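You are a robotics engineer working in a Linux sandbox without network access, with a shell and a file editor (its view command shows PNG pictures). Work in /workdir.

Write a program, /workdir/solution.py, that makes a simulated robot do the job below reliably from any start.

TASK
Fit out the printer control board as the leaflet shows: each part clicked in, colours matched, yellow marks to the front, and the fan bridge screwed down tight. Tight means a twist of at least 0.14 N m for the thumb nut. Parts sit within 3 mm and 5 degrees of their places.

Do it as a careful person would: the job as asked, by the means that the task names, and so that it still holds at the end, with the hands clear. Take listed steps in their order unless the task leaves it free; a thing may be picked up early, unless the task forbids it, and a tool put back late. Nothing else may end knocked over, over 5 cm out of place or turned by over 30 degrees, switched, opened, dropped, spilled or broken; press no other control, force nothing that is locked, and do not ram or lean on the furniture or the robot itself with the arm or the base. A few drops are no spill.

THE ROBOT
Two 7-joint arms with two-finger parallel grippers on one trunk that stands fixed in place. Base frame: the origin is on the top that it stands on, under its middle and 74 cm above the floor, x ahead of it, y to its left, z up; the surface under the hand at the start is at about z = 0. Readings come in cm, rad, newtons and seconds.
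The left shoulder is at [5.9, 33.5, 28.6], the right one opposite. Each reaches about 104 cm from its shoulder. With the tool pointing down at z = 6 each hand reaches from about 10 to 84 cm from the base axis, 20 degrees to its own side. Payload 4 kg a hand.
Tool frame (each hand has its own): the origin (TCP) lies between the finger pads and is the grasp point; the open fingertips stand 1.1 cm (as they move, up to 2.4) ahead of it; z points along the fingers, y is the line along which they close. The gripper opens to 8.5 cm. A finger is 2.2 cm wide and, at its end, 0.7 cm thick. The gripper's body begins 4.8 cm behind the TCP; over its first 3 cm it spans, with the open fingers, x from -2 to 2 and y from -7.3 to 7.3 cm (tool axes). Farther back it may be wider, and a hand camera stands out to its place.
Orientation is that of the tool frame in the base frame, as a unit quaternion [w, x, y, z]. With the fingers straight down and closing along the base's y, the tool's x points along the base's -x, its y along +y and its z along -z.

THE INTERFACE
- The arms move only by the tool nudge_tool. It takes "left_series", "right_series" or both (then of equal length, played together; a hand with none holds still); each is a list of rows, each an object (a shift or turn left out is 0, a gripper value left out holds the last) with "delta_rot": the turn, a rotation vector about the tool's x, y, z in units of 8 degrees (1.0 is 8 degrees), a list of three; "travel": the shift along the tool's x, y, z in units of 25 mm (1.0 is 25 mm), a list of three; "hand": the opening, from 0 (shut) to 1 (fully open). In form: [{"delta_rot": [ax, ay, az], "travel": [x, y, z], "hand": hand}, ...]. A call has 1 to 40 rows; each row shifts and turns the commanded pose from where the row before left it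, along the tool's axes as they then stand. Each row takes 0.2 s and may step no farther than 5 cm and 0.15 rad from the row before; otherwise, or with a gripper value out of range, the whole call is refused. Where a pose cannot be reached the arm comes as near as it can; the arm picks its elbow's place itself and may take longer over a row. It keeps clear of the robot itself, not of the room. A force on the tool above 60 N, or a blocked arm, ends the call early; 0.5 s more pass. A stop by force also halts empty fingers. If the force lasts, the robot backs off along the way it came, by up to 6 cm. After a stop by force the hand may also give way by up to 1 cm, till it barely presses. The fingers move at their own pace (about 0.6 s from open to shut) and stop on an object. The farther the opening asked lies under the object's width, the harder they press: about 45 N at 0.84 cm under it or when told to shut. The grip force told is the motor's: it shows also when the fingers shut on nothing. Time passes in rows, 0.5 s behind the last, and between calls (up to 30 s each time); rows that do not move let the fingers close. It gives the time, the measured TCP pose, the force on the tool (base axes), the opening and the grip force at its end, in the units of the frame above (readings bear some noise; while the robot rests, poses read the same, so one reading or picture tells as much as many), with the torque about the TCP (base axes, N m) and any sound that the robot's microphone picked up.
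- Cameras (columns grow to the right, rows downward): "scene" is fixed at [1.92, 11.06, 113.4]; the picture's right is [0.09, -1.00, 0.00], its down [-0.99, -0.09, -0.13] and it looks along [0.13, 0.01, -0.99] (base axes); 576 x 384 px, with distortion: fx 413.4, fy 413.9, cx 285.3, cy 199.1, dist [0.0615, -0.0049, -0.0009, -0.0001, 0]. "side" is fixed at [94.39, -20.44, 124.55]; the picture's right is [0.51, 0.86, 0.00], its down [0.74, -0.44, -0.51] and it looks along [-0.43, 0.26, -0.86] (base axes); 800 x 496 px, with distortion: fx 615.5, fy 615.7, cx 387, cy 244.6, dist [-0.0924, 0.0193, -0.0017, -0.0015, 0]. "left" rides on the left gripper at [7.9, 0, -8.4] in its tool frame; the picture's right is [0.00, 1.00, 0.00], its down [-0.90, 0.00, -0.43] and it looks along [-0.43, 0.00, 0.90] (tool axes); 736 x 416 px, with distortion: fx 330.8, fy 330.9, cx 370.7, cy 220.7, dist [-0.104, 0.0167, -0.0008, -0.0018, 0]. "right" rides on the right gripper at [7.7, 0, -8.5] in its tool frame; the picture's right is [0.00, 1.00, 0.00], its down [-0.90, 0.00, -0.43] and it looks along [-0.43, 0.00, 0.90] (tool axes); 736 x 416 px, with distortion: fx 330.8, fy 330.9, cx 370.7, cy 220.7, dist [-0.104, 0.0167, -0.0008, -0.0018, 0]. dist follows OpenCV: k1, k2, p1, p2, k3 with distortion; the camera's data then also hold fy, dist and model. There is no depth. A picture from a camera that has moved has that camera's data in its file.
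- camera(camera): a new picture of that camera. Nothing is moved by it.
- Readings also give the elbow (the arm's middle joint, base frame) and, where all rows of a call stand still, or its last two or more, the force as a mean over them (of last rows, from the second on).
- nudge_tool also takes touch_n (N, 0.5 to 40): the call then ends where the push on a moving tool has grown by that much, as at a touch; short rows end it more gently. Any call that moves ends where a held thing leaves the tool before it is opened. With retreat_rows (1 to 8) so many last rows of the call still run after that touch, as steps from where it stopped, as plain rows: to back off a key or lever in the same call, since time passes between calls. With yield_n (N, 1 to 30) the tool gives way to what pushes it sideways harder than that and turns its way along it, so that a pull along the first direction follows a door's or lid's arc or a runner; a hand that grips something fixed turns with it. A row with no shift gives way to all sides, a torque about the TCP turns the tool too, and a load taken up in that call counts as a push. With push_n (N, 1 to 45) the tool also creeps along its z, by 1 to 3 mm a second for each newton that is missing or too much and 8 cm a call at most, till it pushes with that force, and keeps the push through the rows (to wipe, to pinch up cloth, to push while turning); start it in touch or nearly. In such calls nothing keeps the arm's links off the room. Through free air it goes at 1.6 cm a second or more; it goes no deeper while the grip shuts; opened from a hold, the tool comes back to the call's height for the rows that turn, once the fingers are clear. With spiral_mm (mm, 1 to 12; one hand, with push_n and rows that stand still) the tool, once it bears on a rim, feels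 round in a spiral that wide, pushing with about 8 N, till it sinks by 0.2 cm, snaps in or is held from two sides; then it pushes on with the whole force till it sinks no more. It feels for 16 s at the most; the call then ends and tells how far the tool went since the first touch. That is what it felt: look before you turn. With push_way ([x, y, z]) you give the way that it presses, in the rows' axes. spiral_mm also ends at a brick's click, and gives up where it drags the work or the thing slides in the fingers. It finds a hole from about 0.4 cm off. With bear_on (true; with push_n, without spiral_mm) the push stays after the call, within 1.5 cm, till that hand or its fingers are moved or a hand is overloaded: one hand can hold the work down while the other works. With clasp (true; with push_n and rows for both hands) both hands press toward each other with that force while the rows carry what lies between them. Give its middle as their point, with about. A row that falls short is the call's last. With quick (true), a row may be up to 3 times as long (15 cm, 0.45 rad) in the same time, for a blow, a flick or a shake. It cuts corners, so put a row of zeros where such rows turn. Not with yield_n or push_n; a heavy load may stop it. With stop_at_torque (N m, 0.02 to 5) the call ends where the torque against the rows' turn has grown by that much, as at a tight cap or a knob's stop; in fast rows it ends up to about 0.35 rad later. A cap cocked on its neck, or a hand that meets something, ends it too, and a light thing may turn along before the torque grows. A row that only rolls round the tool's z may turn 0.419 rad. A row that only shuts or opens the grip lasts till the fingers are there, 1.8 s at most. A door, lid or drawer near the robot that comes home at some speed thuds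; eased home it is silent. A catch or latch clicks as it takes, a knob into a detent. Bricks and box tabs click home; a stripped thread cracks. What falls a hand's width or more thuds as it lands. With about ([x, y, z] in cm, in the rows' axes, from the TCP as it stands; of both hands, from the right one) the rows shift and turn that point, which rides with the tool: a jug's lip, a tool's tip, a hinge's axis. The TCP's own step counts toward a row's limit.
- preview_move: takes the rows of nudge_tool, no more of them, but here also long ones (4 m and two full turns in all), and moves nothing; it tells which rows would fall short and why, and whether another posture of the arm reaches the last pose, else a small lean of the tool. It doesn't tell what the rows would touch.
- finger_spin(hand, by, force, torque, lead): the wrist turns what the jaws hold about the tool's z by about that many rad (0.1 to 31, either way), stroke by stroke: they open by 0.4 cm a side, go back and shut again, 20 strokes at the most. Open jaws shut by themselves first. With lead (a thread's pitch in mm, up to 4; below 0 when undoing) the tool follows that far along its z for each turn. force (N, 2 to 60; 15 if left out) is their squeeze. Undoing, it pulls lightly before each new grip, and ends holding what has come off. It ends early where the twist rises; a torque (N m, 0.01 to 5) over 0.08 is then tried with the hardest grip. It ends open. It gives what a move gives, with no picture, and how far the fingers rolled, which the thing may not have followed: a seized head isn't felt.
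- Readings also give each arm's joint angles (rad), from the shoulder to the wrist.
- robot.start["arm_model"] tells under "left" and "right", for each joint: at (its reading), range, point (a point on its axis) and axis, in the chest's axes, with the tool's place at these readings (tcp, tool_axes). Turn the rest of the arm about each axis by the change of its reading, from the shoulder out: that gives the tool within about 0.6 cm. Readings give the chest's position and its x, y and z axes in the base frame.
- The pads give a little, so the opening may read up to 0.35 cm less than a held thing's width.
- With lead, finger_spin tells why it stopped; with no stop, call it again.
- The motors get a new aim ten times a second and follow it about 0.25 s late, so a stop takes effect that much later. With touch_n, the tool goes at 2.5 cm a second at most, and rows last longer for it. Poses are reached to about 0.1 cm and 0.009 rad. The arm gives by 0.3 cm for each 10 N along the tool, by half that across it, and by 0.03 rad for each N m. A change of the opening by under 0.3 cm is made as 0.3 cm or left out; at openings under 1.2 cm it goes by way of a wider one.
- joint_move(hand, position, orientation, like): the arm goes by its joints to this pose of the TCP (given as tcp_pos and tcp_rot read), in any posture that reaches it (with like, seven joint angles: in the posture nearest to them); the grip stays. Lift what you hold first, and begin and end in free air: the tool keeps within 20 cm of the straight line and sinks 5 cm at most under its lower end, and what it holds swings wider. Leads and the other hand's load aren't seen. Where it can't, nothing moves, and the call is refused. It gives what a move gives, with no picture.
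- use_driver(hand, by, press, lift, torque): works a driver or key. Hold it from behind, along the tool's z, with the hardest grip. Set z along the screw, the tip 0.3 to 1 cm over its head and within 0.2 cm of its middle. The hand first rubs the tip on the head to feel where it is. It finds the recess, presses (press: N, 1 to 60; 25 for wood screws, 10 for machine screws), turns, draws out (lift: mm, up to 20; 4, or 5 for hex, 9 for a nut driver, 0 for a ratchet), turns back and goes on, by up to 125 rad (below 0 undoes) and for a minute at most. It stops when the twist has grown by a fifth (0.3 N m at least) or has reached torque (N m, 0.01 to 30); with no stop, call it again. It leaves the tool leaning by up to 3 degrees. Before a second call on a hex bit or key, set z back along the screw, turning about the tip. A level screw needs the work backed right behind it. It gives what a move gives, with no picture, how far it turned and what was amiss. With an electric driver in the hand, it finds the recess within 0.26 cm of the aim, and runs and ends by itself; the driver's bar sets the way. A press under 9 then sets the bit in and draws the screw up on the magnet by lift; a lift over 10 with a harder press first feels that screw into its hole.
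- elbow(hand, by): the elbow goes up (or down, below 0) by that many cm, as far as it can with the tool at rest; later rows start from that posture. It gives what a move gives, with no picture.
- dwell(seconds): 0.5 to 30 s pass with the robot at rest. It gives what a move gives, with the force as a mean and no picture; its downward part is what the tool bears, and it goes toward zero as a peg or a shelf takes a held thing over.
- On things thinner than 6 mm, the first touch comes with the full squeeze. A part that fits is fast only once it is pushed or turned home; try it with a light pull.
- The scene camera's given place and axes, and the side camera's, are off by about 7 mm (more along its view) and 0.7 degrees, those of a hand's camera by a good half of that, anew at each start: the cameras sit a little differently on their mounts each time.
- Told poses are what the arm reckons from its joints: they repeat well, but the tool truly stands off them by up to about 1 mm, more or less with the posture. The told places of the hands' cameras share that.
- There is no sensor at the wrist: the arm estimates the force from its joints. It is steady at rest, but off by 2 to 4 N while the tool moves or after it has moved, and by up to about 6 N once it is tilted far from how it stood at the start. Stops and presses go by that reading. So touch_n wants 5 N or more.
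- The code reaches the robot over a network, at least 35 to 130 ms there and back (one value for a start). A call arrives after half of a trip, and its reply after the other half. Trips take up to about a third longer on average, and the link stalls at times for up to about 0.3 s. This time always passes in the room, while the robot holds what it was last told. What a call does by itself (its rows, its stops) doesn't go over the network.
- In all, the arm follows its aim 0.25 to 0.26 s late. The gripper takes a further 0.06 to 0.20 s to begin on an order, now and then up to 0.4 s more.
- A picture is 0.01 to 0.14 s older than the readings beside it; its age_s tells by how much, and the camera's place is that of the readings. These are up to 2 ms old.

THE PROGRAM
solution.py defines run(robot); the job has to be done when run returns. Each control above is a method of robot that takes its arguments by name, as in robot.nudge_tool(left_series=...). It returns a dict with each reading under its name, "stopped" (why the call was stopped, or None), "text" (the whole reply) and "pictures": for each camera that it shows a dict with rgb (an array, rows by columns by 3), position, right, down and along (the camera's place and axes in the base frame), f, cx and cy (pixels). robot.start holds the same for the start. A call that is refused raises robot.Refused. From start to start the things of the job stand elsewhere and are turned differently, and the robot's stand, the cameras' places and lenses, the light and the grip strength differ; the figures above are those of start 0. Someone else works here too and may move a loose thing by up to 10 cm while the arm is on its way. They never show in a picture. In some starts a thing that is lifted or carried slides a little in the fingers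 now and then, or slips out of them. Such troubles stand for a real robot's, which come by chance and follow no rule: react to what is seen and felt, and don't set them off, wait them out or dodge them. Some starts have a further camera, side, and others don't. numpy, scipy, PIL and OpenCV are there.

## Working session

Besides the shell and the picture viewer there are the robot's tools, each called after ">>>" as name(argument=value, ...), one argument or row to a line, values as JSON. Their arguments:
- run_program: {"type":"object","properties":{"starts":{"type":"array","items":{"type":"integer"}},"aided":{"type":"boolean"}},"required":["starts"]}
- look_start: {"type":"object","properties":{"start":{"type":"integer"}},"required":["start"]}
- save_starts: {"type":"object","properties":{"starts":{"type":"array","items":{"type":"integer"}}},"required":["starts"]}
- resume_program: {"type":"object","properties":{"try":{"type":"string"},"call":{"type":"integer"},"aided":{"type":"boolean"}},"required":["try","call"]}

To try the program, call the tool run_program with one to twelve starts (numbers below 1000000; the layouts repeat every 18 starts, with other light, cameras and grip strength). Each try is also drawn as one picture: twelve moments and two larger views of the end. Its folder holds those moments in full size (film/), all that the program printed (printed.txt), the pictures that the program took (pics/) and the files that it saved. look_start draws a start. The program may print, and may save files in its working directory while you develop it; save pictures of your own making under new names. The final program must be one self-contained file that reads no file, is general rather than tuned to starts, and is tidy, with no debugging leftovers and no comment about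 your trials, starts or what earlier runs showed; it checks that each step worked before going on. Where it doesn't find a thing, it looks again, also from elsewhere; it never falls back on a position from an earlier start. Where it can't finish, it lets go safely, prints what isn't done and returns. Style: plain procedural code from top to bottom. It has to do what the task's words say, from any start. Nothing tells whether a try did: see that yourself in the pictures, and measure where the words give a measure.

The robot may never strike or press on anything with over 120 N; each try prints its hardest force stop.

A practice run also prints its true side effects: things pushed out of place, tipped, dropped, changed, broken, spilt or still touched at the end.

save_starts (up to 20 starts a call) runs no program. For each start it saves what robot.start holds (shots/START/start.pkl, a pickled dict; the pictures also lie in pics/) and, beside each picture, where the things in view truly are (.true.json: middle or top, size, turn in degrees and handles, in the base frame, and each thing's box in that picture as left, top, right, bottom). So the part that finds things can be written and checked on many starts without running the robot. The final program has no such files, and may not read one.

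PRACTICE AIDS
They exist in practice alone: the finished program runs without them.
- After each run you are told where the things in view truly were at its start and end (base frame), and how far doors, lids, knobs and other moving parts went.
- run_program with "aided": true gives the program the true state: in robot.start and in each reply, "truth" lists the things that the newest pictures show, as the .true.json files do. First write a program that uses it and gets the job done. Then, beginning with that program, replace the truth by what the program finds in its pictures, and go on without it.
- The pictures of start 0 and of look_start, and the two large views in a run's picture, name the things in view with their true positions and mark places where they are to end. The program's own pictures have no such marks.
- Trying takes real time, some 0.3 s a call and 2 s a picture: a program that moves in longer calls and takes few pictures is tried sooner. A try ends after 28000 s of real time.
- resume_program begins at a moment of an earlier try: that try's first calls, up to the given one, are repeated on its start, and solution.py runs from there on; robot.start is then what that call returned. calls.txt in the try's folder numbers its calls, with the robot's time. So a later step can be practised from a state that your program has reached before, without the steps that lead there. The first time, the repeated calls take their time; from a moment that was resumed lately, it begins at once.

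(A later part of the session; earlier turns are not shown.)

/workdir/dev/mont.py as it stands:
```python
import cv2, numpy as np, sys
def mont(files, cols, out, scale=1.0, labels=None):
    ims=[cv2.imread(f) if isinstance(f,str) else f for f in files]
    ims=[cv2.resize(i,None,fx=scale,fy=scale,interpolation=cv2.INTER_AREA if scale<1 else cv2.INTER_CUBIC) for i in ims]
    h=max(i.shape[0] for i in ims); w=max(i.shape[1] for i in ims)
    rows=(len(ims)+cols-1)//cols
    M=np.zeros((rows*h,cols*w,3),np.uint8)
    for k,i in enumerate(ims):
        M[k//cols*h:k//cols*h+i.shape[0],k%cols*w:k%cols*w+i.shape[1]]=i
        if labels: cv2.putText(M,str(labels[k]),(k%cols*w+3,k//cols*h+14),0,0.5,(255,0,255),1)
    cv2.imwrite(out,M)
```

View /workdir/viz/a.png

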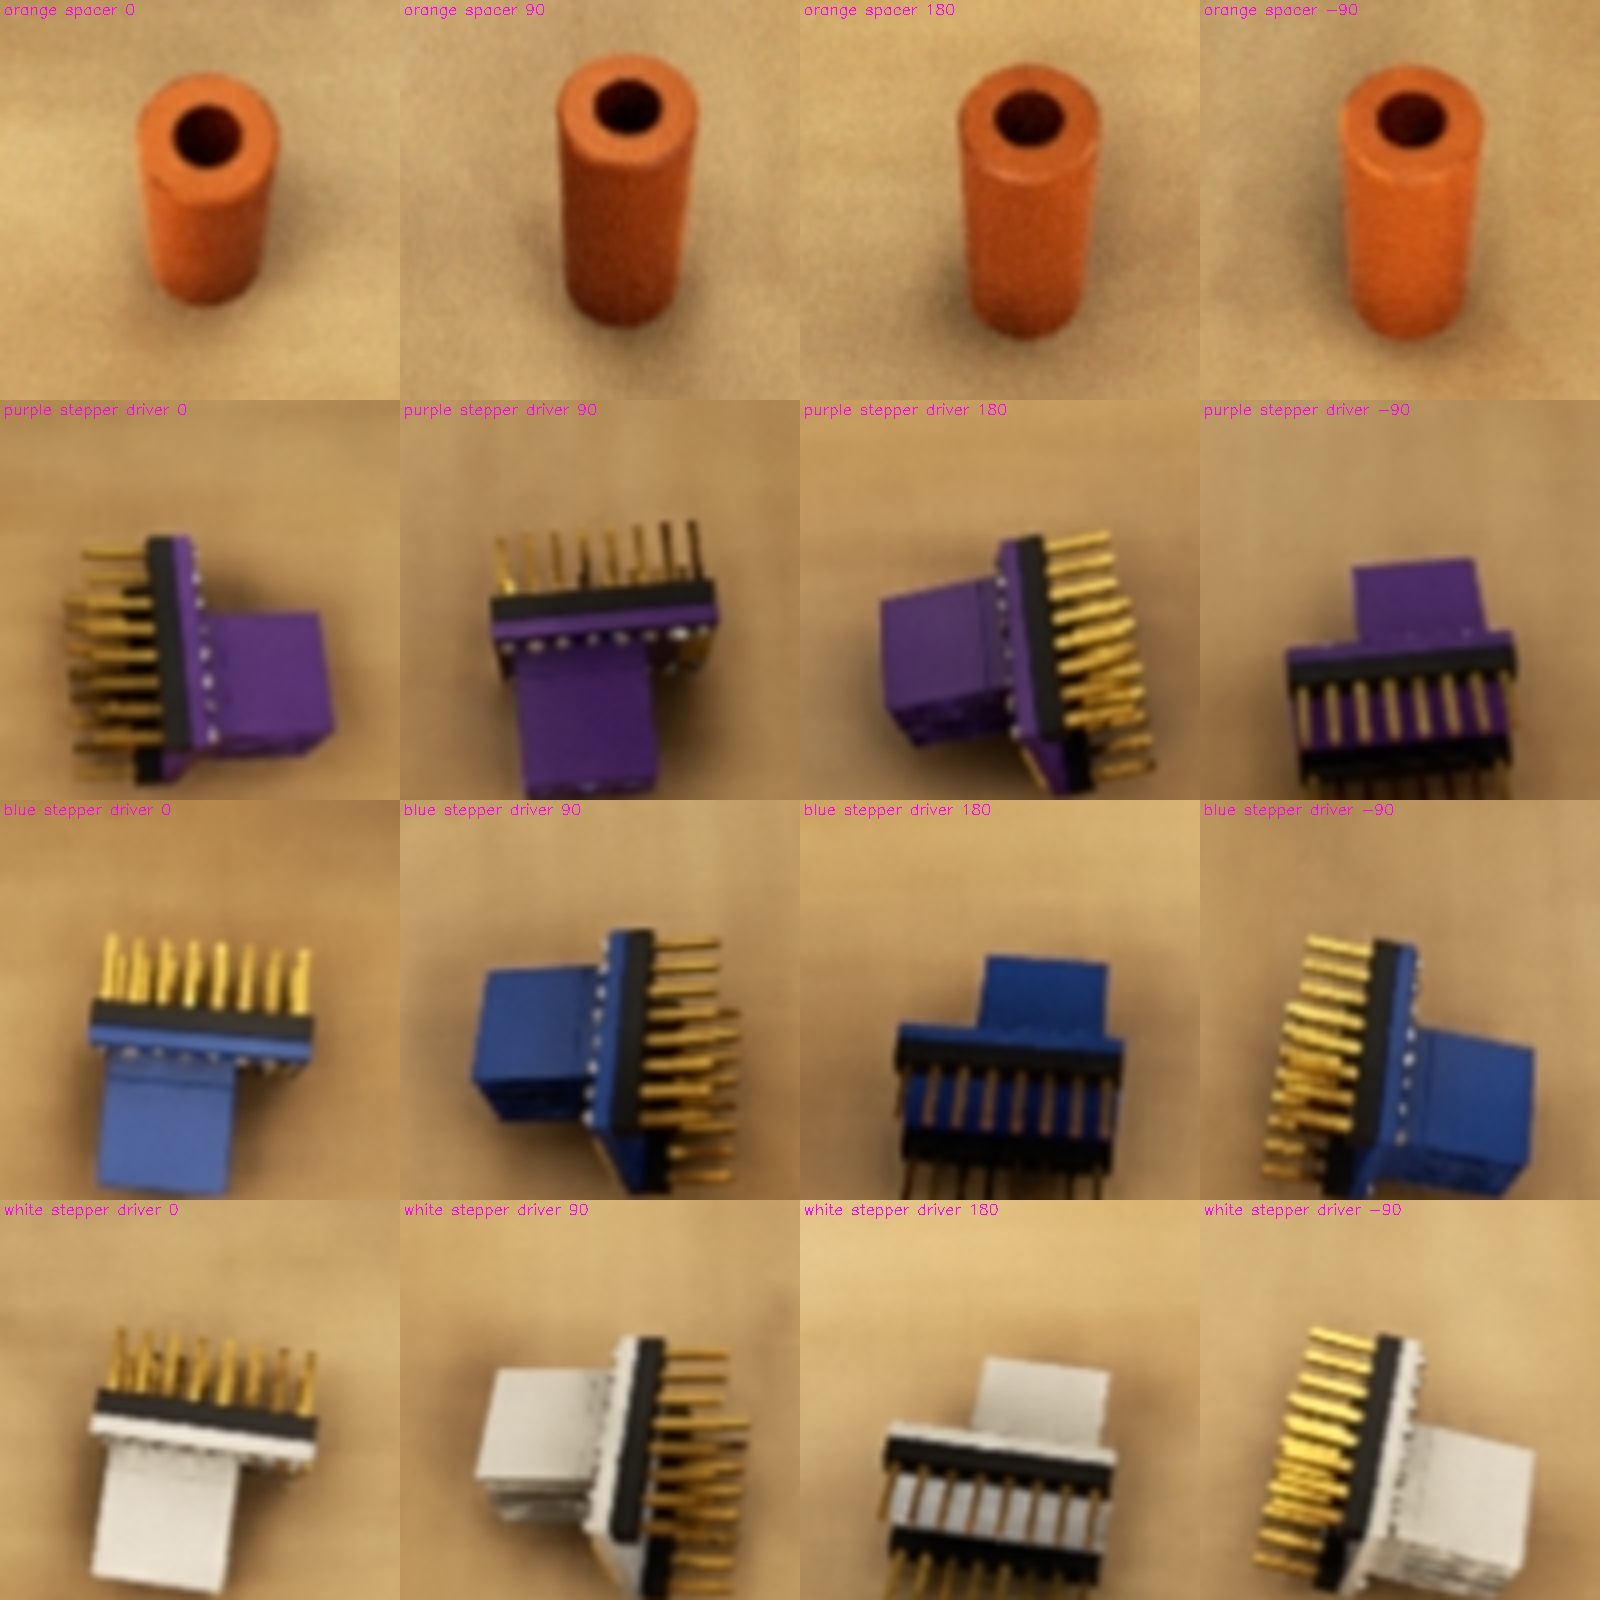

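View /workdir/viz/b.png

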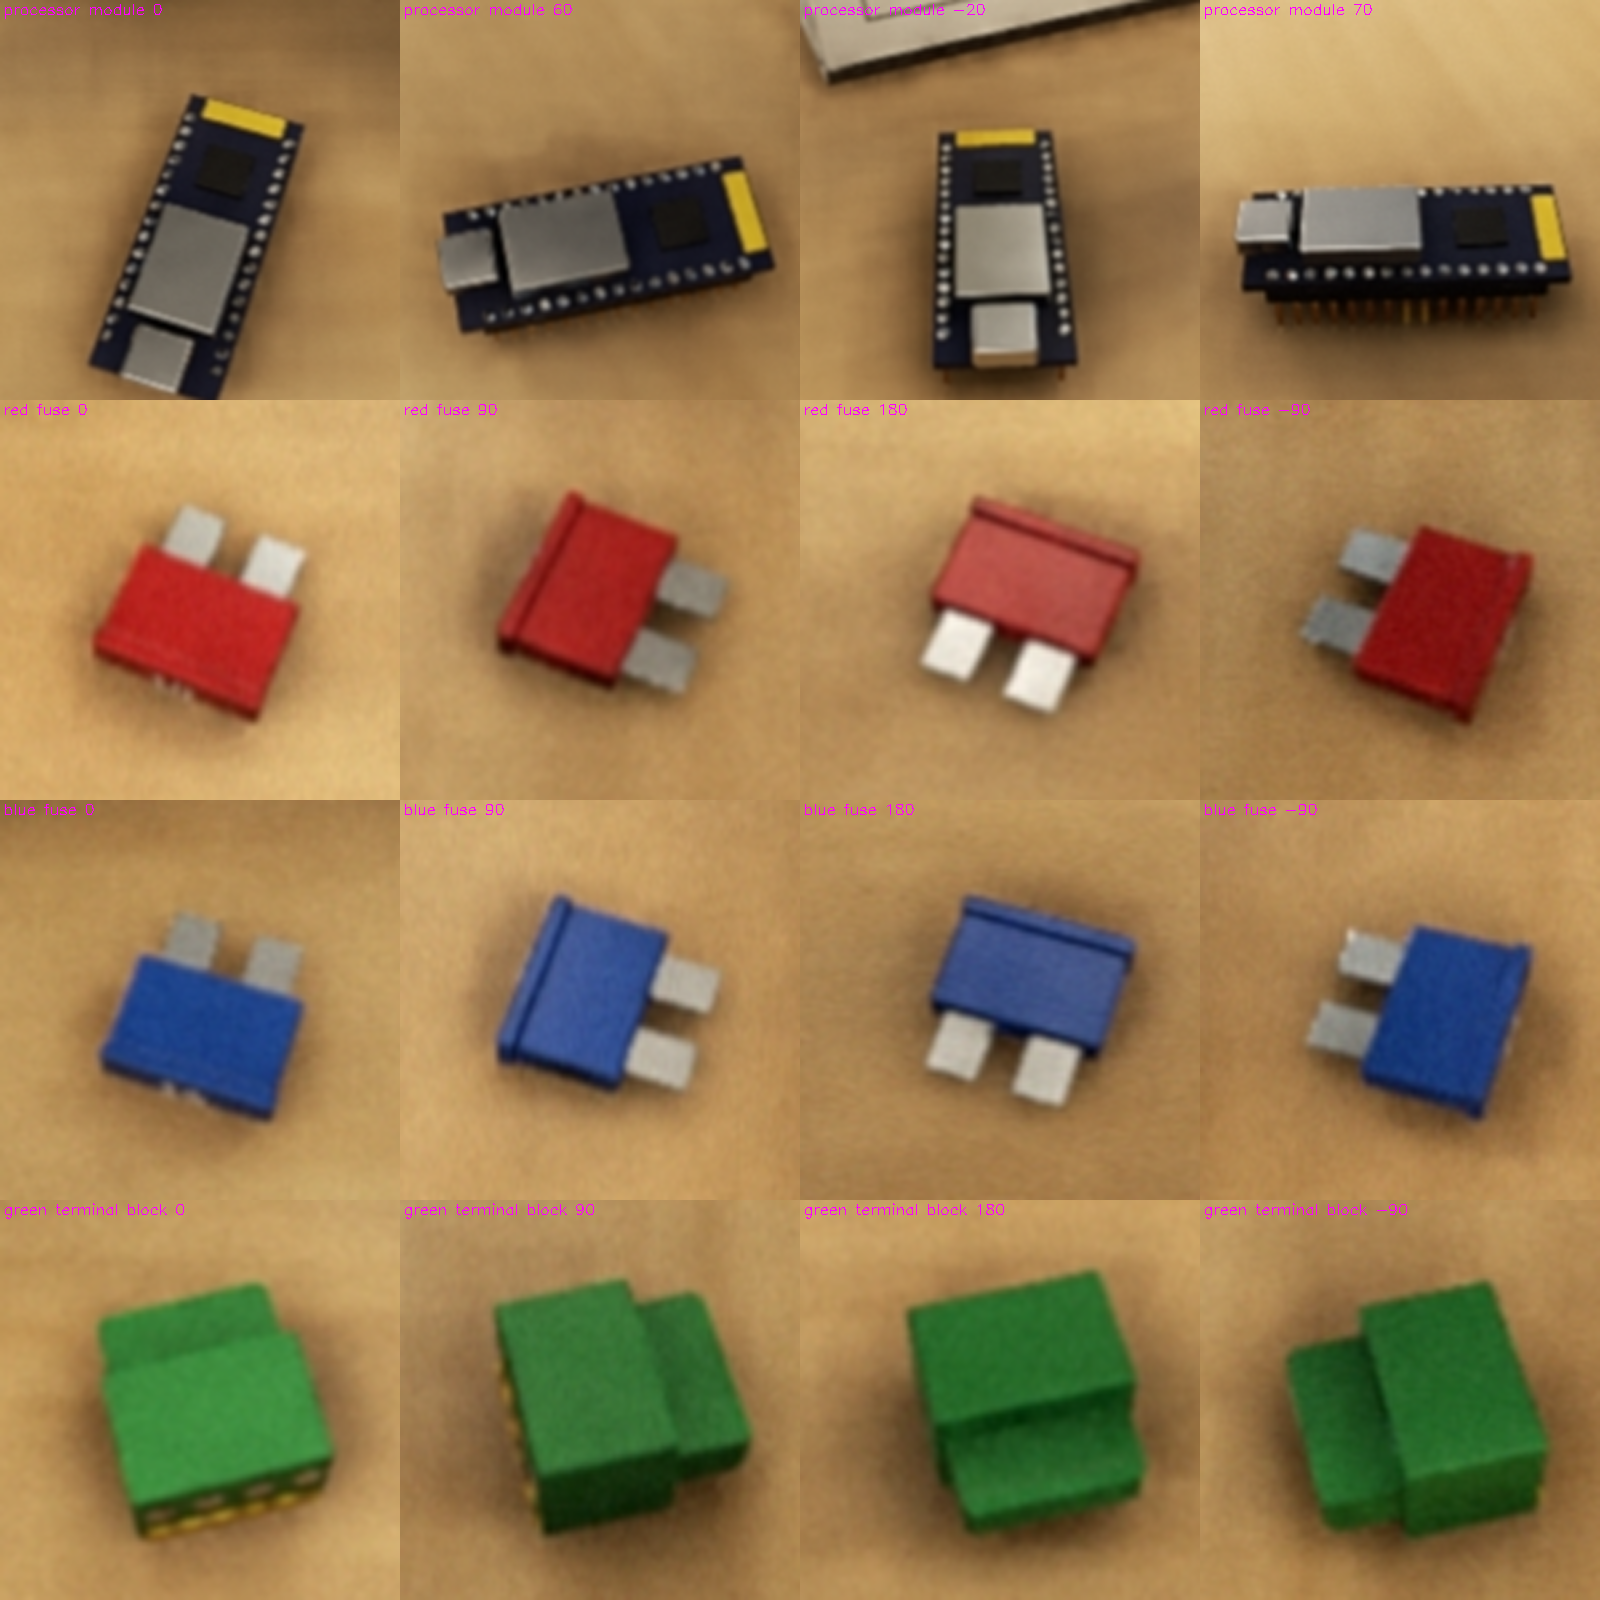

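```bash
cd /workdir; cat > dev/cam0.py <<'E'
import numpy as np, cv2, pickle
def proj(p,X):
    X=np.asarray(X,float); d=X-p['position']
    z=d@p['along']; x=d@p['right']/z; y=d@p['down']/z
    k1,k2,p1,p2,k3=p['dist']; r2=x*x+y*y; g=1+k1*r2+k2*r2*r2+k3*r2**3
    xd=x*g+2*p1*x*y+p2*(r2+2*x*x); yd=y*g+p1*(r2+2*y*y)+2*p2*x*y
    return np.stack([p['cx']+p['f']*xd,p['cy']+p['fy']*yd],-1)
def ortho(p,x0,x1,y0,y1,z,s):
    xs=np.arange(x1,x0,-1/s); ys=np.arange(y1,y0,-1/s)
    X=np.stack(np.broadcast_arrays(xs[:,None],ys[None,:],z),-1)
    uv=proj(p,X).astype(np.float32)
    return cv2.remap(p['rgb'],uv[...,0],uv[...,1],cv2.INTER_CUBIC)
E
python3 - <<'E'
import sys; sys.path.insert(0,'dev')
from cam0 import *; from mont import *
ims=[]
for i in range(18):
    d=pickle.load(open(f'shots/{i}/start.pkl','rb'))
    best=None
    for c in ('left','right'):
        o=ortho(d['pictures'][c],5,60,-35,50,1.2,4)
        o=o.astype(int); m=((o[...,1]>o[...,0]+20)&(o[...,1]>o[...,2]+15)).astype(np.uint8)
        m=cv2.morphologyEx(m,cv2.MORPH_CLOSE,np.ones((7,7)))
        n,l,st,ce=cv2.connectedComponentsWithStats(m)
        if n<2: continue
        k=1+st[1:,4].argmax()
        if best is None or st[k,4]>best[0]*1.15 or (st[k,4]>best[0]*.85 and c=='right'): best=(st[k,4],c,60-ce[k][1]/4,50-ce[k][0]/4)
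    print(i,best)
    _,c,x,y=best
    ims.append(ortho(d['pictures'][c],x-10,x+10,y-14,y+14,1.2,12)[:,:,::-1].copy())
mont(ims,5,'viz/a.png',labels=range(18))
E
```

```text
0 (np.int32(4124), 'right', np.float64(35.52679437439379), np.float64(14.026854995150337))
1 (np.int32(3830), 'left', np.float64(25.42180156657963), np.float64(19.1105091383812))
2 (np.int32(3208), 'right', np.float64(35.77501558603491), np.float64(13.671290523690772))
3 (np.int32(3627), 'left', np.float64(35.82113316790736), np.float64(-6.804935208161012))
4 (np.int32(2591), 'right', np.float64(30.50617522192204), np.float64(20.348128135854882))
5 (np.int32(3143), 'left', np.float64(36.28555520203627), np.float64(2.7901686286986944))
6 (np.int32(3980), 'right', np.float64(35.59792713567839), np.float64(14.097613065326634))
7 (np.int32(4371), 'right', np.float64(34.51058110272249), np.float64(5.251315488446579))
8 (np.int32(3761), 'right', np.float64(35.21490295134273), np.float64(4.63580164849774))
9 (np.int32(4082), 'left', np.float64(35.339355707986286), np.float64(2.900416462518372))
10 (np.int32(3891), 'right', np.float64(35.751156515034694), np.float64(4.620855821125673))
11 (np.int32(3952), 'right', np.float64(35.30743927125506), np.float64(-5.522899797570851))
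12 (np.int32(3789), 'right', np.float64(31.109329638427024), np.float64(18.19569807337028))
13 (np.int32(744), 'right', np.float64(29.662634408602152), np.float64(19.056115591397848))
14 (np.int32(2845), 'right', np.float64(33.05992970123023), np.float64(13.901669595782074))
15 (np.int32(3493), 'right', np.float64(35.54172630976238), np.float64(-7.004294302891495))
16 (np.int32(3649), 'right', np.float64(31.245683748972322), np.float64(19.382913126884077))
17 (np.int32(1989), 'right', np.float64(28.134615384615383), np.float64(18.776897938662646))
```

View /workdir/viz/a.png

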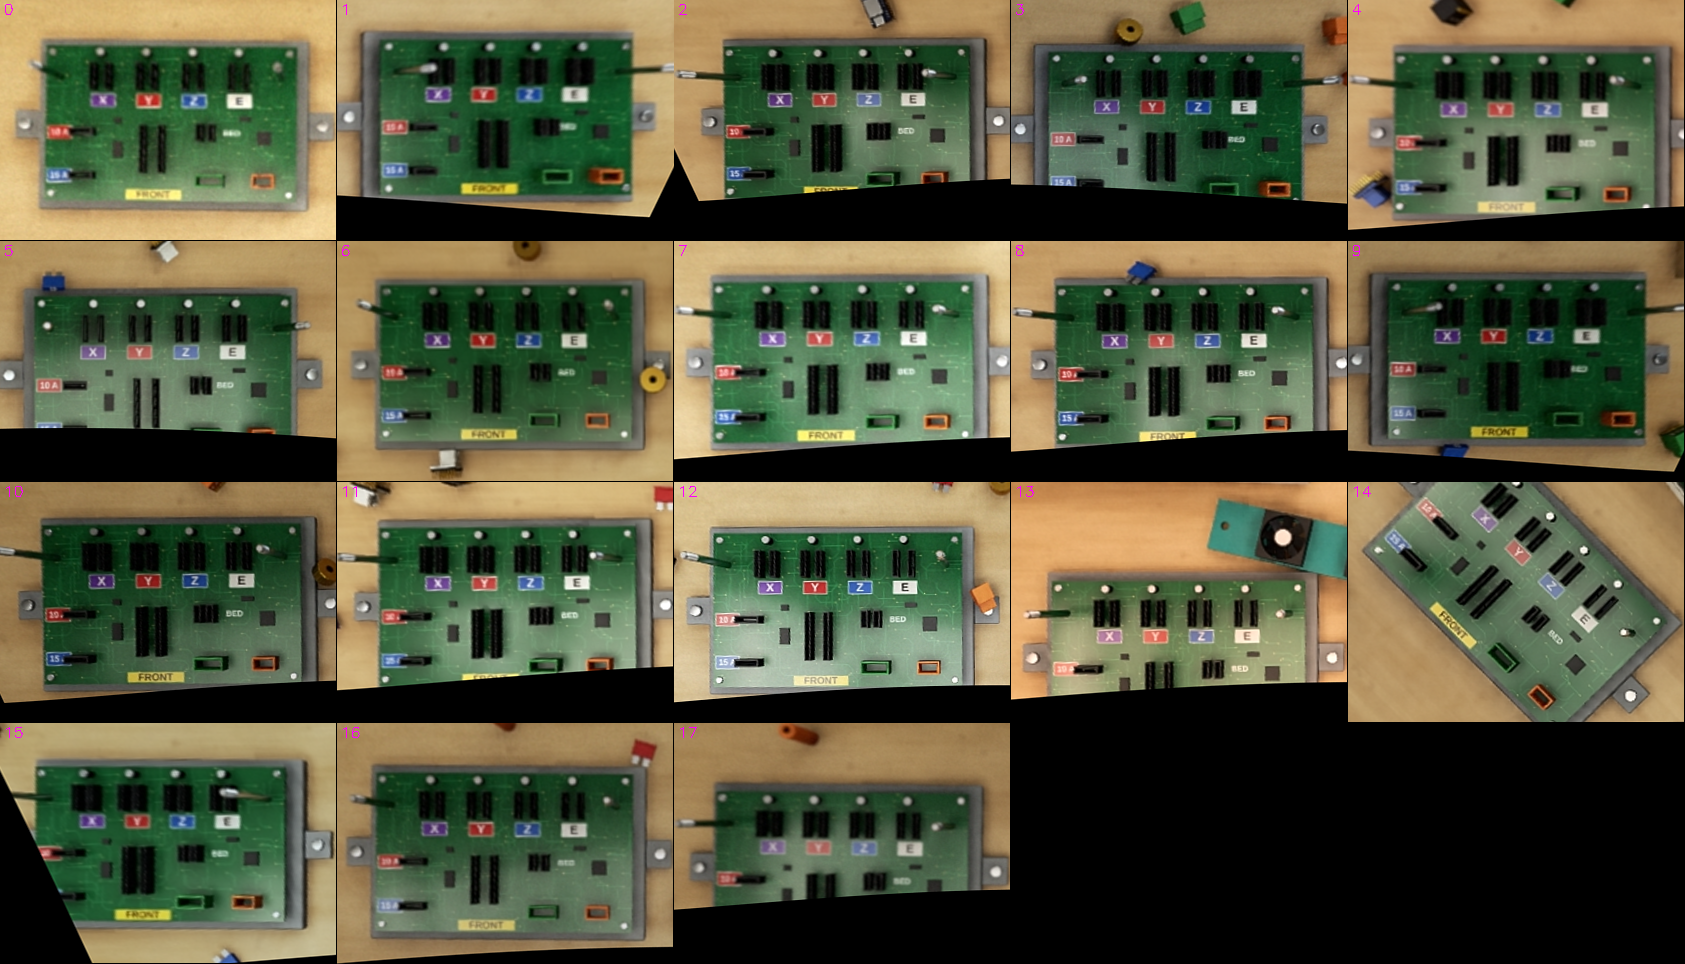

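```bash
cd /workdir; cat > dev/kin_test.py <<'E'
import numpy as np, pickle, re, ast
from scipy.spatial.transform import Rotation as Rot
def fk(m,q,chest):
    R=np.eye(3); t=np.zeros(3)
    for i in range(7):
        a=np.array(m['axis'][i]); a/=np.linalg.norm(a); p=np.array(m['point'][i])
        Ri=Rot.from_rotvec(a*(q[i]-m['at'][i])).as_matrix()
        t=t+R@(p-Ri@p); R=R@Ri
    return R@np.array(m['tcp'])+t+chest, R@np.array(m['tool_axes']).T, 
d=pickle.load(open('shots/0/start.pkl','rb'))
txt=open('runs/002_start0/printed.txt').read()
P=re.findall(r'right_tcp_pos: (.*)',txt); Q=re.findall(r'right_joint angles: (.*)',txt)
for p,q in zip(P,Q):
    print(np.round(fk(d['arm_model']['right'],ast.literal_eval(q),np.array(d['chest position']))[0]-ast.literal_eval(p),2))
np.set_printoptions(precision=3,suppress=True)
for s in (0,5,14):
  d=pickle.load(open(f'shots/{s}/start.pkl','rb'))
  for h in ('left','right'):
    m=d['arm_model'][h]; R=np.eye(3); t=np.zeros(3); print(h)
    for i in range(7):
        a=np.array(m['axis'][i]); a/=np.linalg.norm(a); p=np.array(m['point'][i])
        if s==0: print('  ',R@p+t+d['chest position'],R@a)
        Ri=Rot.from_rotvec(a*(-m['at'][i])).as_matrix()
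        t=t+R@(p-Ri@p); R=R@Ri
    print(fk(m,np.zeros(7),np.array(d['chest position'])), m['range'][3], d[h+'_joint angles'])
E
python3 dev/kin_test.py
cat > solution.py <<'E'
import numpy as np, pickle, time, os, sys
from scipy.spatial.transform import Rotation as Rot
def quat(R):
    x,y,z,w=Rot.from_matrix(R).as_quat(); return [float(w),float(x),float(y),float(z)]
DOWN=np.diag([-1.,1,-1])
CAM=np.array([7.7,0,-8.5]); AL=np.array([-0.43,0,0.9024])
def rz(a): return Rot.from_euler('z',a,degrees=True).as_matrix()
def ry(a): return Rot.from_euler('y',a,degrees=True).as_matrix()
def rx(a): return Rot.from_euler('x',a,degrees=True).as_matrix()
def run(robot):
    log=[]
    print(os.getcwd(),os.cpu_count(),os.path.exists('/workdir/dev'),time.time())
    t0=time.time(); a=np.random.rand(300,300,3)
    for i in range(200): b=np.sqrt(a)*a+1
    print('cpu',time.time()-t0)
    def go(h,p,R):
        t0=time.time()
        try:
            r=robot.joint_move(hand=h,position=[float(v) for v in p],orientation=quat(R))
        except robot.Refused as e:
            print('refused',e); return
        print('go',round(time.time()-t0,2),r['clock'],r[h+'_joint angles'],np.round(np.array(r[h+'_tcp_pos'])-p,2))
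        return r
    def look(h,target,dist,pitch,yaw=0,name=''):
        R=rz(yaw)@ry(-(pitch-25.5))@DOWN
        p=np.array(target)-dist*(R@AL)-R@CAM
        r=go(h,p,R)
        if r is None: return
        r=robot.dwell(seconds=0.5)
        t0=time.time()
        c=robot.camera(camera=h)
        print('pic',round(time.time()-t0,2))
        log.append(dict(name=name,hand=h,target=target,pic=c['pictures'][h],r={k:v for k,v in r.items() if k not in('pictures','truth','text')},yaw=yaw,pitch=pitch))
        return r
    B=[35.5,14,1]
    for h in ('right','left'):
        s=1 if h=='right' else -1
        for pitch,yaw,dist in [(20,0,28),(5,0,22),(35,0,24),(25,45*s,24),(25,90*s,24),(5,90*s,24),(15,135*s,25),(15,180*s,25),(20,90*s,30),(20,0,30),(25,-45*s,25),(20,-90*s,25),(20,0,30)]:
            look(h,B,dist,pitch,yaw,'board')
        if h=='right': go(h,[35,-30,35],DOWN)
    go('left',[35,10,25],DOWN)
    robot.nudge_tool(left_series=[{'hand':0.25}])
    look('right',[35,10,33],30,88,90,'hand')
    look('right',[35,10,26],18,88,90,'hand')
    go('left',[35,10,25],rz(90)@DOWN)
    look('right',[35,10,33],30,88,90,'hand')
    look('right',[35,10,26],18,88,90,'hand')
    go('left',[35,10,25],rz(-90)@DOWN)
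    look('right',[35,10,33],30,88,90,'hand')
    go('left',[35,40,35],DOWN)
    look('right',[0,0,10],40,60,140,'pole')
    look('right',[0,0,10],45,55,180,'pole')
    look('right',[0,0,40],45,80,160,'pole')
    pickle.dump(log,open('log.pkl','wb'))
    print(time.time())
E
```

```text
[-0.01 -0.01 -0.05]
[-0.04 -0.01 -0.  ]
[ 0.07 -0.09 -0.  ]
[ 0.03 -0.01  0.05]
[0.04 0.01 0.01]
[-0.01 -0.05 -0.05]
[-0.02 -0.02  0.01]
[-0.04  0.04 -0.02]
left
   [ 6.   32.99 15.74] [ 0.  0. -1.]
   [ 5.998 33.531 28.57 ] [0. 1. 0.]
   [ 5.998 34.169 49.611] [0. 0. 1.]
   [ 5.998 33.532 70.654] [0. 1. 0.]
   [ 6.002 32.892 91.498] [0. 0. 1.]
   [  6.001  32.872 102.092] [ 0.  1. -0.]
   [  5.997  32.855 118.842] [0. 0. 1.]
(array([  5.995,  32.863, 133.042]), array([[-1., -0.,  0.],
       [ 0., -1.,  0.],
       [ 0.,  0.,  1.]])) [0.03491, 2.53073] [-0.201, 0.082, 0.407, 1.602, -0.035, 1.464, -2.532]
right
   [  6.   -33.01  15.74] [0. 0. 1.]
   [  6.002 -33.548  28.57 ] [-0.  1.  0.]
   [  5.993 -34.185  49.612] [-0. -0. -1.]
   [  6.    -33.548  70.652] [-0.  1.  0.]
   [  6.005 -32.91   91.5  ] [-0.  0. -1.]
   [  6.011 -32.888 102.089] [-0.  1.  0.]
   [  6.016 -32.88  118.829] [-0.  0. -1.]
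(array([  6.017, -32.885, 133.039]), array([[-1., -0.,  0.],
       [ 0., -1., -0.],
       [ 0., -0.,  1.]])) [0.03491, 2.53073] [0.834, 0.375, 0.009, 1.208, -0.003, 1.559, 2.316]
left
(array([  6.006,  32.88 , 133.039]), array([[-1.,  0.,  0.],
       [-0., -1.,  0.],
       [ 0.,  0.,  1.]])) [0.03491, 2.53073] [0.162, 0.384, -0.508, 1.484, 0.188, 1.321, 2.456]
right
(array([  5.986, -32.879, 133.028]), array([[-1., -0., -0.],
       [ 0., -1., -0.],
       [-0., -0.,  1.]])) [0.03491, 2.53073] [-0.379, 0.576, -1.086, 1.428, 0.508, 1.438, 2.436]
left
(array([  6.01 ,  32.86 , 133.019]), array([[-1.,  0.,  0.],
       [-0., -1.,  0.],
       [ 0.,  0.,  1.]])) [0.03491, 2.53073] [0.4, 0.244, 0.951, 1.487, -0.199, 1.513, -2.594]
right
(array([  6.02 , -32.852, 133.023]), array([[-1.,  0.,  0.],
       [-0., -1., -0.],
       [ 0., -0.,  1.]])) [0.03491, 2.53073] [0.803, 0.333, 0.021, 1.36, -0.007, 1.449, 2.36]
```

>>> run_program(
  starts=[0,18],
)

```text
start 0: the program ran to its end; ended at 209 s after 108 calls; force stops 0; side effects: none; picture: runs/005_start0/film.png
truly, at the start (base frame, cm): orange spacer middle [9.9, -9.0, 1.7], turned -46.0 degrees; orange spacer middle [35.5, -29.7, 1.7], turned -54.0 degrees; fan bridge middle [51.7, -19.7, 1.0], turned -174.0 degrees; purple stepper driver middle [28.7, 39.9, 0.7], turned -85.0 degrees; red stepper driver middle [22.5, 31.4, 0.7], turned 31.0 degrees; blue stepper driver middle [23.6, 53.4, 0.7], turned 174.0 degrees; white stepper driver middle [42.2, 58.7, 0.7], turned 171.0 degrees; processor module middle [43.0, 34.4, 0.7], turned 71.0 degrees; black relay middle [19.3, 37.4, 0.8], turned 89.0 degrees; red fuse middle [41.2, -5.7, 0.2], turned -112.0 degrees; blue fuse middle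 [24.1, 10.4, 0.2], turned -107.0 degrees; green terminal block middle [20.1, -7.3, 0.7], turned -75.0 degrees; orange terminal block middle [21.4, 4.9, 0.7], turned 142.0 degrees; thumb nut middle [28.1, -19.1, 1.3], turned -165.0 degrees; thumb nut middle [12.1, -16.1, 0.7], turned 65.0 degrees; leaflet middle [58.5, 14.9, 13.3], turned -89.0 degrees
truly, at the end (base frame, cm): orange spacer middle [9.9, -9.0, 1.7], turned -46.0 degrees; orange spacer middle [35.5, -29.7, 1.7], turned -54.0 degrees; fan bridge middle [51.7, -19.7, 1.0], turned -174.0 degrees; purple stepper driver middle [28.7, 39.9, 0.7], turned -85.0 degrees; red stepper driver middle [22.5, 31.4, 0.7], turned 31.0 degrees; blue stepper driver middle [23.6, 53.4, 0.7], turned 174.0 degrees; white stepper driver middle [42.2, 58.7, 0.7], turned 171.0 degrees; processor module middle [43.0, 34.4, 0.7], turned 71.0 degrees; black relay middle [19.3, 37.4, 0.8], turned 89.0 degrees; red fuse middle [41.2, -5.7, 0.2], turned -112.0 degrees; blue fuse middle [24.1, 10.4, 0.2], turned -107.0 degrees; green terminal block middle [20.1, -7.3, 0.7], turned -75.0 degrees; orange terminal block middle [21.4, 4.9, 0.7], turned 142.0 degrees; thumb nut middle [28.1, -19.1, 1.3], turned -165.0 degrees; thumb nut middle [12.1, -16.1, 0.7], turned 65.0 degrees; leaflet middle [58.5, 14.9, 13.3], turned -89.0 degrees
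2.27 68.0 [0.651, 0.771, -0.724, 1.251, 0.4, 1.314, 1.805] [-0.   -0.02  0.03]
pic 1.72
go 3.93 74.7 [1.843, -0.494, 1.161, 1.789, 0.45, 1.566, 2.41] [ 0.05 -0.02  0.01]
go 6.49 87.7 [-0.333, 0.763, -1.461, 1.969, 0.719, 1.227, 1.728] [ 0.02 -0.03 -0.03]
pic 1.28
go 1.17 90.4 [-0.234, 0.986, -1.203, 1.702, 0.639, 1.328, 2.007] [-0.05  0.04 -0.03]
pic 1.46
go 1.52 94.4 [0.168, 0.302, -0.726, 2.286, 0.604, 0.599, 1.782] [-0.01 -0.04 -0.02]
pic 1.28
go 2.26 98.6 [-0.279, 0.602, -1.194, 2.101, 0.71, 0.939, 2.609] [ 0.   -0.04  0.05]
pic 1.77
go 8.4 112.8 [1.127, 0.379, 0.794, 2.121, -0.368, 0.787, -1.67] [-0.02 -0.03  0.02]
pic 1.5
go 1.31 115.6 [1.426, 0.665, 0.927, 1.841, -0.246, 1.084, -1.991] [ 0.   -0.03 -0.  ]
pic 1.38
go 1.3 119.0 [1.08, 0.323, 0.459, 2.086, 0.059, 0.742, -1.475] [-0.01 -0.02  0.03]
pic 1.53
go 1.42 122.7 [0.614, 0.244, -0.052, 2.175, 0.223, 0.59, -0.841] [ 0.03 -0.03  0.04]
pic 1.45
go 2.3 127.5 [1.251, 0.29, 0.864, 2.0, -0.148, 0.993, -1.892] [ 0.01 -0.01 -0.  ]
pic 1.22
go 5.93 141.1 [-0.169, 0.389, -0.983, 1.958, 0.297, 1.052, 2.19] [ 0.01  0.02 -0.01]
pic 1.16
go 1.42 144.9 [0.363, 0.335, -0.354, 2.056, 0.15, 0.777, 1.55] [-0.03  0.01  0.  ]
pic 1.46
go 1.35 148.1 [0.518, 0.305, -0.026, 2.068, -0.106, 0.721, 1.105] [ 0.03 -0.03 -0.02]
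pic 1.77
go 2.09 153.0 [-0.178, 0.393, -0.995, 1.96, 0.302, 1.051, 2.187] [ 0.01 -0.04 -0.  ]
pic 1.4
go 0.8 155.4 [-0.08, 0.36, -0.993, 1.794, 0.326, 1.164, 2.126] [-0.02 -0.03 -0.02]
go 5.12 167.1 [-0.117, 0.105, 0.002, 2.128, -1.121, 1.372, -0.923] [ 0.01  0.03 -0.01]
pic 2.71
go 1.12 170.1 [0.192, 0.281, -0.115, 2.225, -1.478, 0.986, -0.733] [-0.06 -0.   -0.03]
pic 1.69
go 3.22 175.7 [0.415, 0.229, -0.307, 1.803, 0.075, 1.124, 0.827] [0.   0.01 0.02]
go 1.27 177.6 [-0.072, 0.101, 0.054, 2.129, -1.122, 1.377, -0.925] [ 0.02 -0.07 -0.  ]
pic 1.7
go 1.08 180.5 [0.183, 0.283, -0.124, 2.224, -1.477, 0.988, -0.738] [-0.06  0.05  0.01]
pic 1.87
go 5.89 190.5 [1.37, 0.265, 0.894, 1.838, -0.232, 1.147, -1.963] [ 0.02  0.02 -0.02]
go 2.59 192.3 [-0.08, 0.099, 0.045, 2.131, -1.122, 1.375, -0.92] [ 0.04 -0.06  0.03]
pic 2.05
go 2.55 197.0 [1.403, 0.262, 2.002, 1.778, -0.239, 1.475, -2.506] [-0.01  0.04  0.01]
go 1.99 199.6 [0.115, 0.012, -0.134, 2.162, -0.49, 1.374, -0.752] [-0.    0.01 -0.  ]
pic 3.36
go 2.42 203.5 [0.463, 0.48, -0.466, 1.368, -0.195, 1.663, -0.904] [-0.04  0.01  0.02]
pic 2.64
go 2.82 207.8 [-0.278, 0.799, -1.436, 1.045, -0.175, 2.053, -1.569] [ 0.01 -0.02  0.02]
pic 2.85
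1798367344.284237

start 18: the program ran to its end; ended at 207 s after 108 calls; force stops 0; side effects: none; picture: runs/005_start18/film.png
truly, at the start (base frame, cm): orange spacer middle [9.9, -9.0, 1.7], turned -46.0 degrees; orange spacer middle [35.5, -29.7, 1.7], turned -54.0 degrees; fan bridge middle [51.7, -19.7, 1.0], turned -174.0 degrees; purple stepper driver middle [28.7, 39.9, 0.7], turned -85.0 degrees; red stepper driver middle [22.5, 31.4, 0.7], turned 31.0 degrees; blue stepper driver middle [23.6, 53.4, 0.7], turned 174.0 degrees; white stepper driver middle [42.2, 58.7, 0.7], turned 171.0 degrees; processor module middle [43.0, 34.4, 0.7], turned 71.0 degrees; black relay middle [19.3, 37.4, 0.8], turned 89.0 degrees; red fuse middle [41.2, -5.7, 0.2], turned -112.0 degrees; blue fuse middle [24.1, 10.4, 0.2], turned -107.0 degrees; green terminal block middle [20.1, -7.3, 0.7], turned -75.0 degrees; orange terminal block middle [21.4, 4.9, 0.7], turned 142.0 degrees; thumb nut middle [28.1, -19.1, 1.3], turned -165.0 degrees; thumb nut middle [12.1, -16.1, 0.7], turned 65.0 degrees; cone insert middle [43.3, 69.5, 2.2], turned 90.0 degrees
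truly, at the end (base frame, cm): orange spacer middle [9.9, -9.0, 1.7], turned -46.0 degrees; orange spacer middle [35.5, -29.7, 1.7], turned -54.0 degrees; fan bridge middle [51.7, -19.7, 1.0], turned -174.0 degrees; purple stepper driver middle [28.7, 39.9, 0.7], turned -85.0 degrees; red stepper driver middle [22.5, 31.4, 0.7], turned 31.0 degrees; blue stepper driver middle [23.6, 53.4, 0.7], turned 174.0 degrees; white stepper driver middle [42.2, 58.7, 0.7], turned 171.0 degrees; processor module middle [43.0, 34.4, 0.7], turned 71.0 degrees; black relay middle [19.3, 37.4, 0.8], turned 89.0 degrees; red fuse middle [41.2, -5.7, 0.2], turned -112.0 degrees; blue fuse middle [24.1, 10.4, 0.2], turned -107.0 degrees; green terminal block middle [20.1, -7.3, 0.7], turned -75.0 degrees; orange terminal block middle [21.4, 4.9, 0.7], turned 142.0 degrees; thumb nut middle [28.1, -19.1, 1.3], turned -165.0 degrees; thumb nut middle [12.1, -16.1, 0.7], turned 65.0 degrees; leaflet middle [58.5, 14.9, 13.3], turned -89.0 degrees
4]
pic 1.37
go 1.99 67.1 [0.646, 0.78, -0.744, 1.248, 0.419, 1.325, 1.794] [ 0.03  0.   -0.04]
pic 1.64
go 3.11 73.8 [1.833, -0.494, 1.155, 1.792, 0.447, 1.56, 2.416] [0.01 0.01 0.03]
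go 6.87 86.5 [-0.337, 0.757, -1.464, 1.974, 0.721, 1.225, 1.721] [-0.04  0.02  0.01]
pic 1.31
go 1.1 89.2 [-0.23, 0.979, -1.194, 1.703, 0.637, 1.323, 2.012] [-0.03  0.03 -0.04]
pic 1.57
go 1.7 93.3 [0.161, 0.302, -0.726, 2.285, 0.592, 0.6, 1.805] [0.06 0.03 0.02]
pic 1.38
go 2.31 97.5 [-0.286, 0.611, -1.203, 2.101, 0.719, 0.944, 2.601] [ 0.03  0.04 -0.06]
pic 1.69
go 7.83 111.6 [1.114, 0.379, 0.782, 2.115, -0.365, 0.792, -1.676] [0.02 0.   0.02]
pic 1.43
go 1.22 114.4 [1.428, 0.667, 0.932, 1.84, -0.248, 1.087, -1.991] [0.03 0.   0.03]
pic 1.41
go 1.31 117.7 [1.072, 0.319, 0.447, 2.089, 0.068, 0.737, -1.482] [-0.01  0.02 -0.01]
pic 1.4
go 1.99 121.3 [0.592, 0.244, -0.082, 2.175, 0.241, 0.592, -0.859] [ 0.05 -0.01  0.04]
pic 1.51
go 2.55 126.1 [1.253, 0.29, 0.873, 2.002, -0.161, 0.993, -1.88] [-0.04 -0.05 -0.02]
pic 1.2
go 6.57 139.6 [-0.188, 0.393, -1.0, 1.96, 0.298, 1.051, 2.194] [0.01 0.02 0.04]
pic 1.18
go 1.39 143.3 [0.363, 0.337, -0.356, 2.054, 0.15, 0.777, 1.548] [ 0.01 -0.05  0.01]
pic 1.47
go 1.57 146.4 [0.524, 0.305, -0.017, 2.068, -0.115, 0.723, 1.115] [-0.02  0.01 -0.02]
pic 1.7
go 1.96 151.4 [-0.175, 0.393, -0.99, 1.957, 0.298, 1.056, 2.189] [-0.01  0.03  0.03]
pic 1.43
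go 0.87 153.6 [-0.077, 0.361, -0.988, 1.791, 0.325, 1.166, 2.126] [-0.01 -0.07  0.  ]
go 4.89 165.3 [-0.122, 0.101, -0.002, 2.129, -1.121, 1.37, -0.929] [ 0.04 -0.03 -0.  ]
pic 2.32
go 1.39 168.2 [0.204, 0.284, -0.099, 2.222, -1.477, 0.997, -0.731] [-0.02  0.03 -0.01]
pic 1.58
go 2.75 173.8 [0.417, 0.225, -0.302, 1.808, 0.07, 1.117, 0.827] [-0.03 -0.02  0.  ]
go 1.1 175.6 [-0.126, 0.099, -0.005, 2.133, -1.122, 1.367, -0.923] [ 0.01 -0.01  0.01]
pic 1.29
go 1.37 178.5 [0.199, 0.284, -0.101, 2.224, -1.478, 0.998, -0.731] [ 0.01 -0.01  0.  ]
pic 1.56
go 6.28 188.4 [1.372, 0.267, 0.89, 1.834, -0.225, 1.15, -1.976] [0.02 0.03 0.03]
go 2.1 190.2 [-0.059, 0.098, 0.065, 2.128, -1.117, 1.379, -0.93] [-0.06 -0.04  0.03]
pic 1.62
go 2.94 194.8 [1.398, 0.267, 2.0, 1.78, -0.243, 1.475, -2.506] [-0.02 -0.02 -0.01]
go 2.27 197.4 [0.136, 0.012, -0.117, 2.161, -0.487, 1.374, -0.754] [-0.01 -0.03 -0.03]
pic 2.84
go 2.49 201.3 [0.471, 0.476, -0.452, 1.367, -0.197, 1.663, -0.901] [0.02 0.02 0.01]
pic 2.47
go 2.9 205.6 [-0.281, 0.812, -1.459, 1.049, -0.164, 2.047, -1.583] [-0.02 -0.03  0.01]
pic 2.58
1798367344.1639822
```

```bash
cd /workdir; ls runs; cat runs/004_start0/printed.txt | cut -c1-150; head -1 runs/005*/printed.txt; tail -1 runs/005*/printed.txt
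```

```text
002_start0
003_start0
005_start0
005_start18
==> runs/005_start0/printed.txt <==
/workdir/runs/005_start0 2 True 1798367153.5006778

==> runs/005_start18/printed.txt <==
/workdir/runs/005_start18 2 True 1798367155.1330078cat: runs/004_start0/printed.txt: No such file or directory
tail: option used in invalid context -- 1
```

```bash
cd /workdir; head -3 runs/005_start0/printed.txt; python3 - <<'E'
import sys,cv2,pickle,numpy as np; sys.path.insert(0,'/workdir/dev')
from mont import *
L=pickle.load(open('/workdir/runs/005_start0/log.pkl','rb'))
ims=[cv2.rotate(l['pic']['rgb'][:,:,::-1].copy(),cv2.ROTATE_180) for l in L if l['name']!='board']
mont(ims,2,'viz/a.png',1.1)
E
```

```text
/workdir/runs/005_start0 2 True 1798367153.5006778
cpu 0.13687396049499512
go 1.38 2.0 [0.88, 0.7, -0.241, 1.283, 0.08, 1.216, 2.047] [-0.08  0.   -0.02]
```

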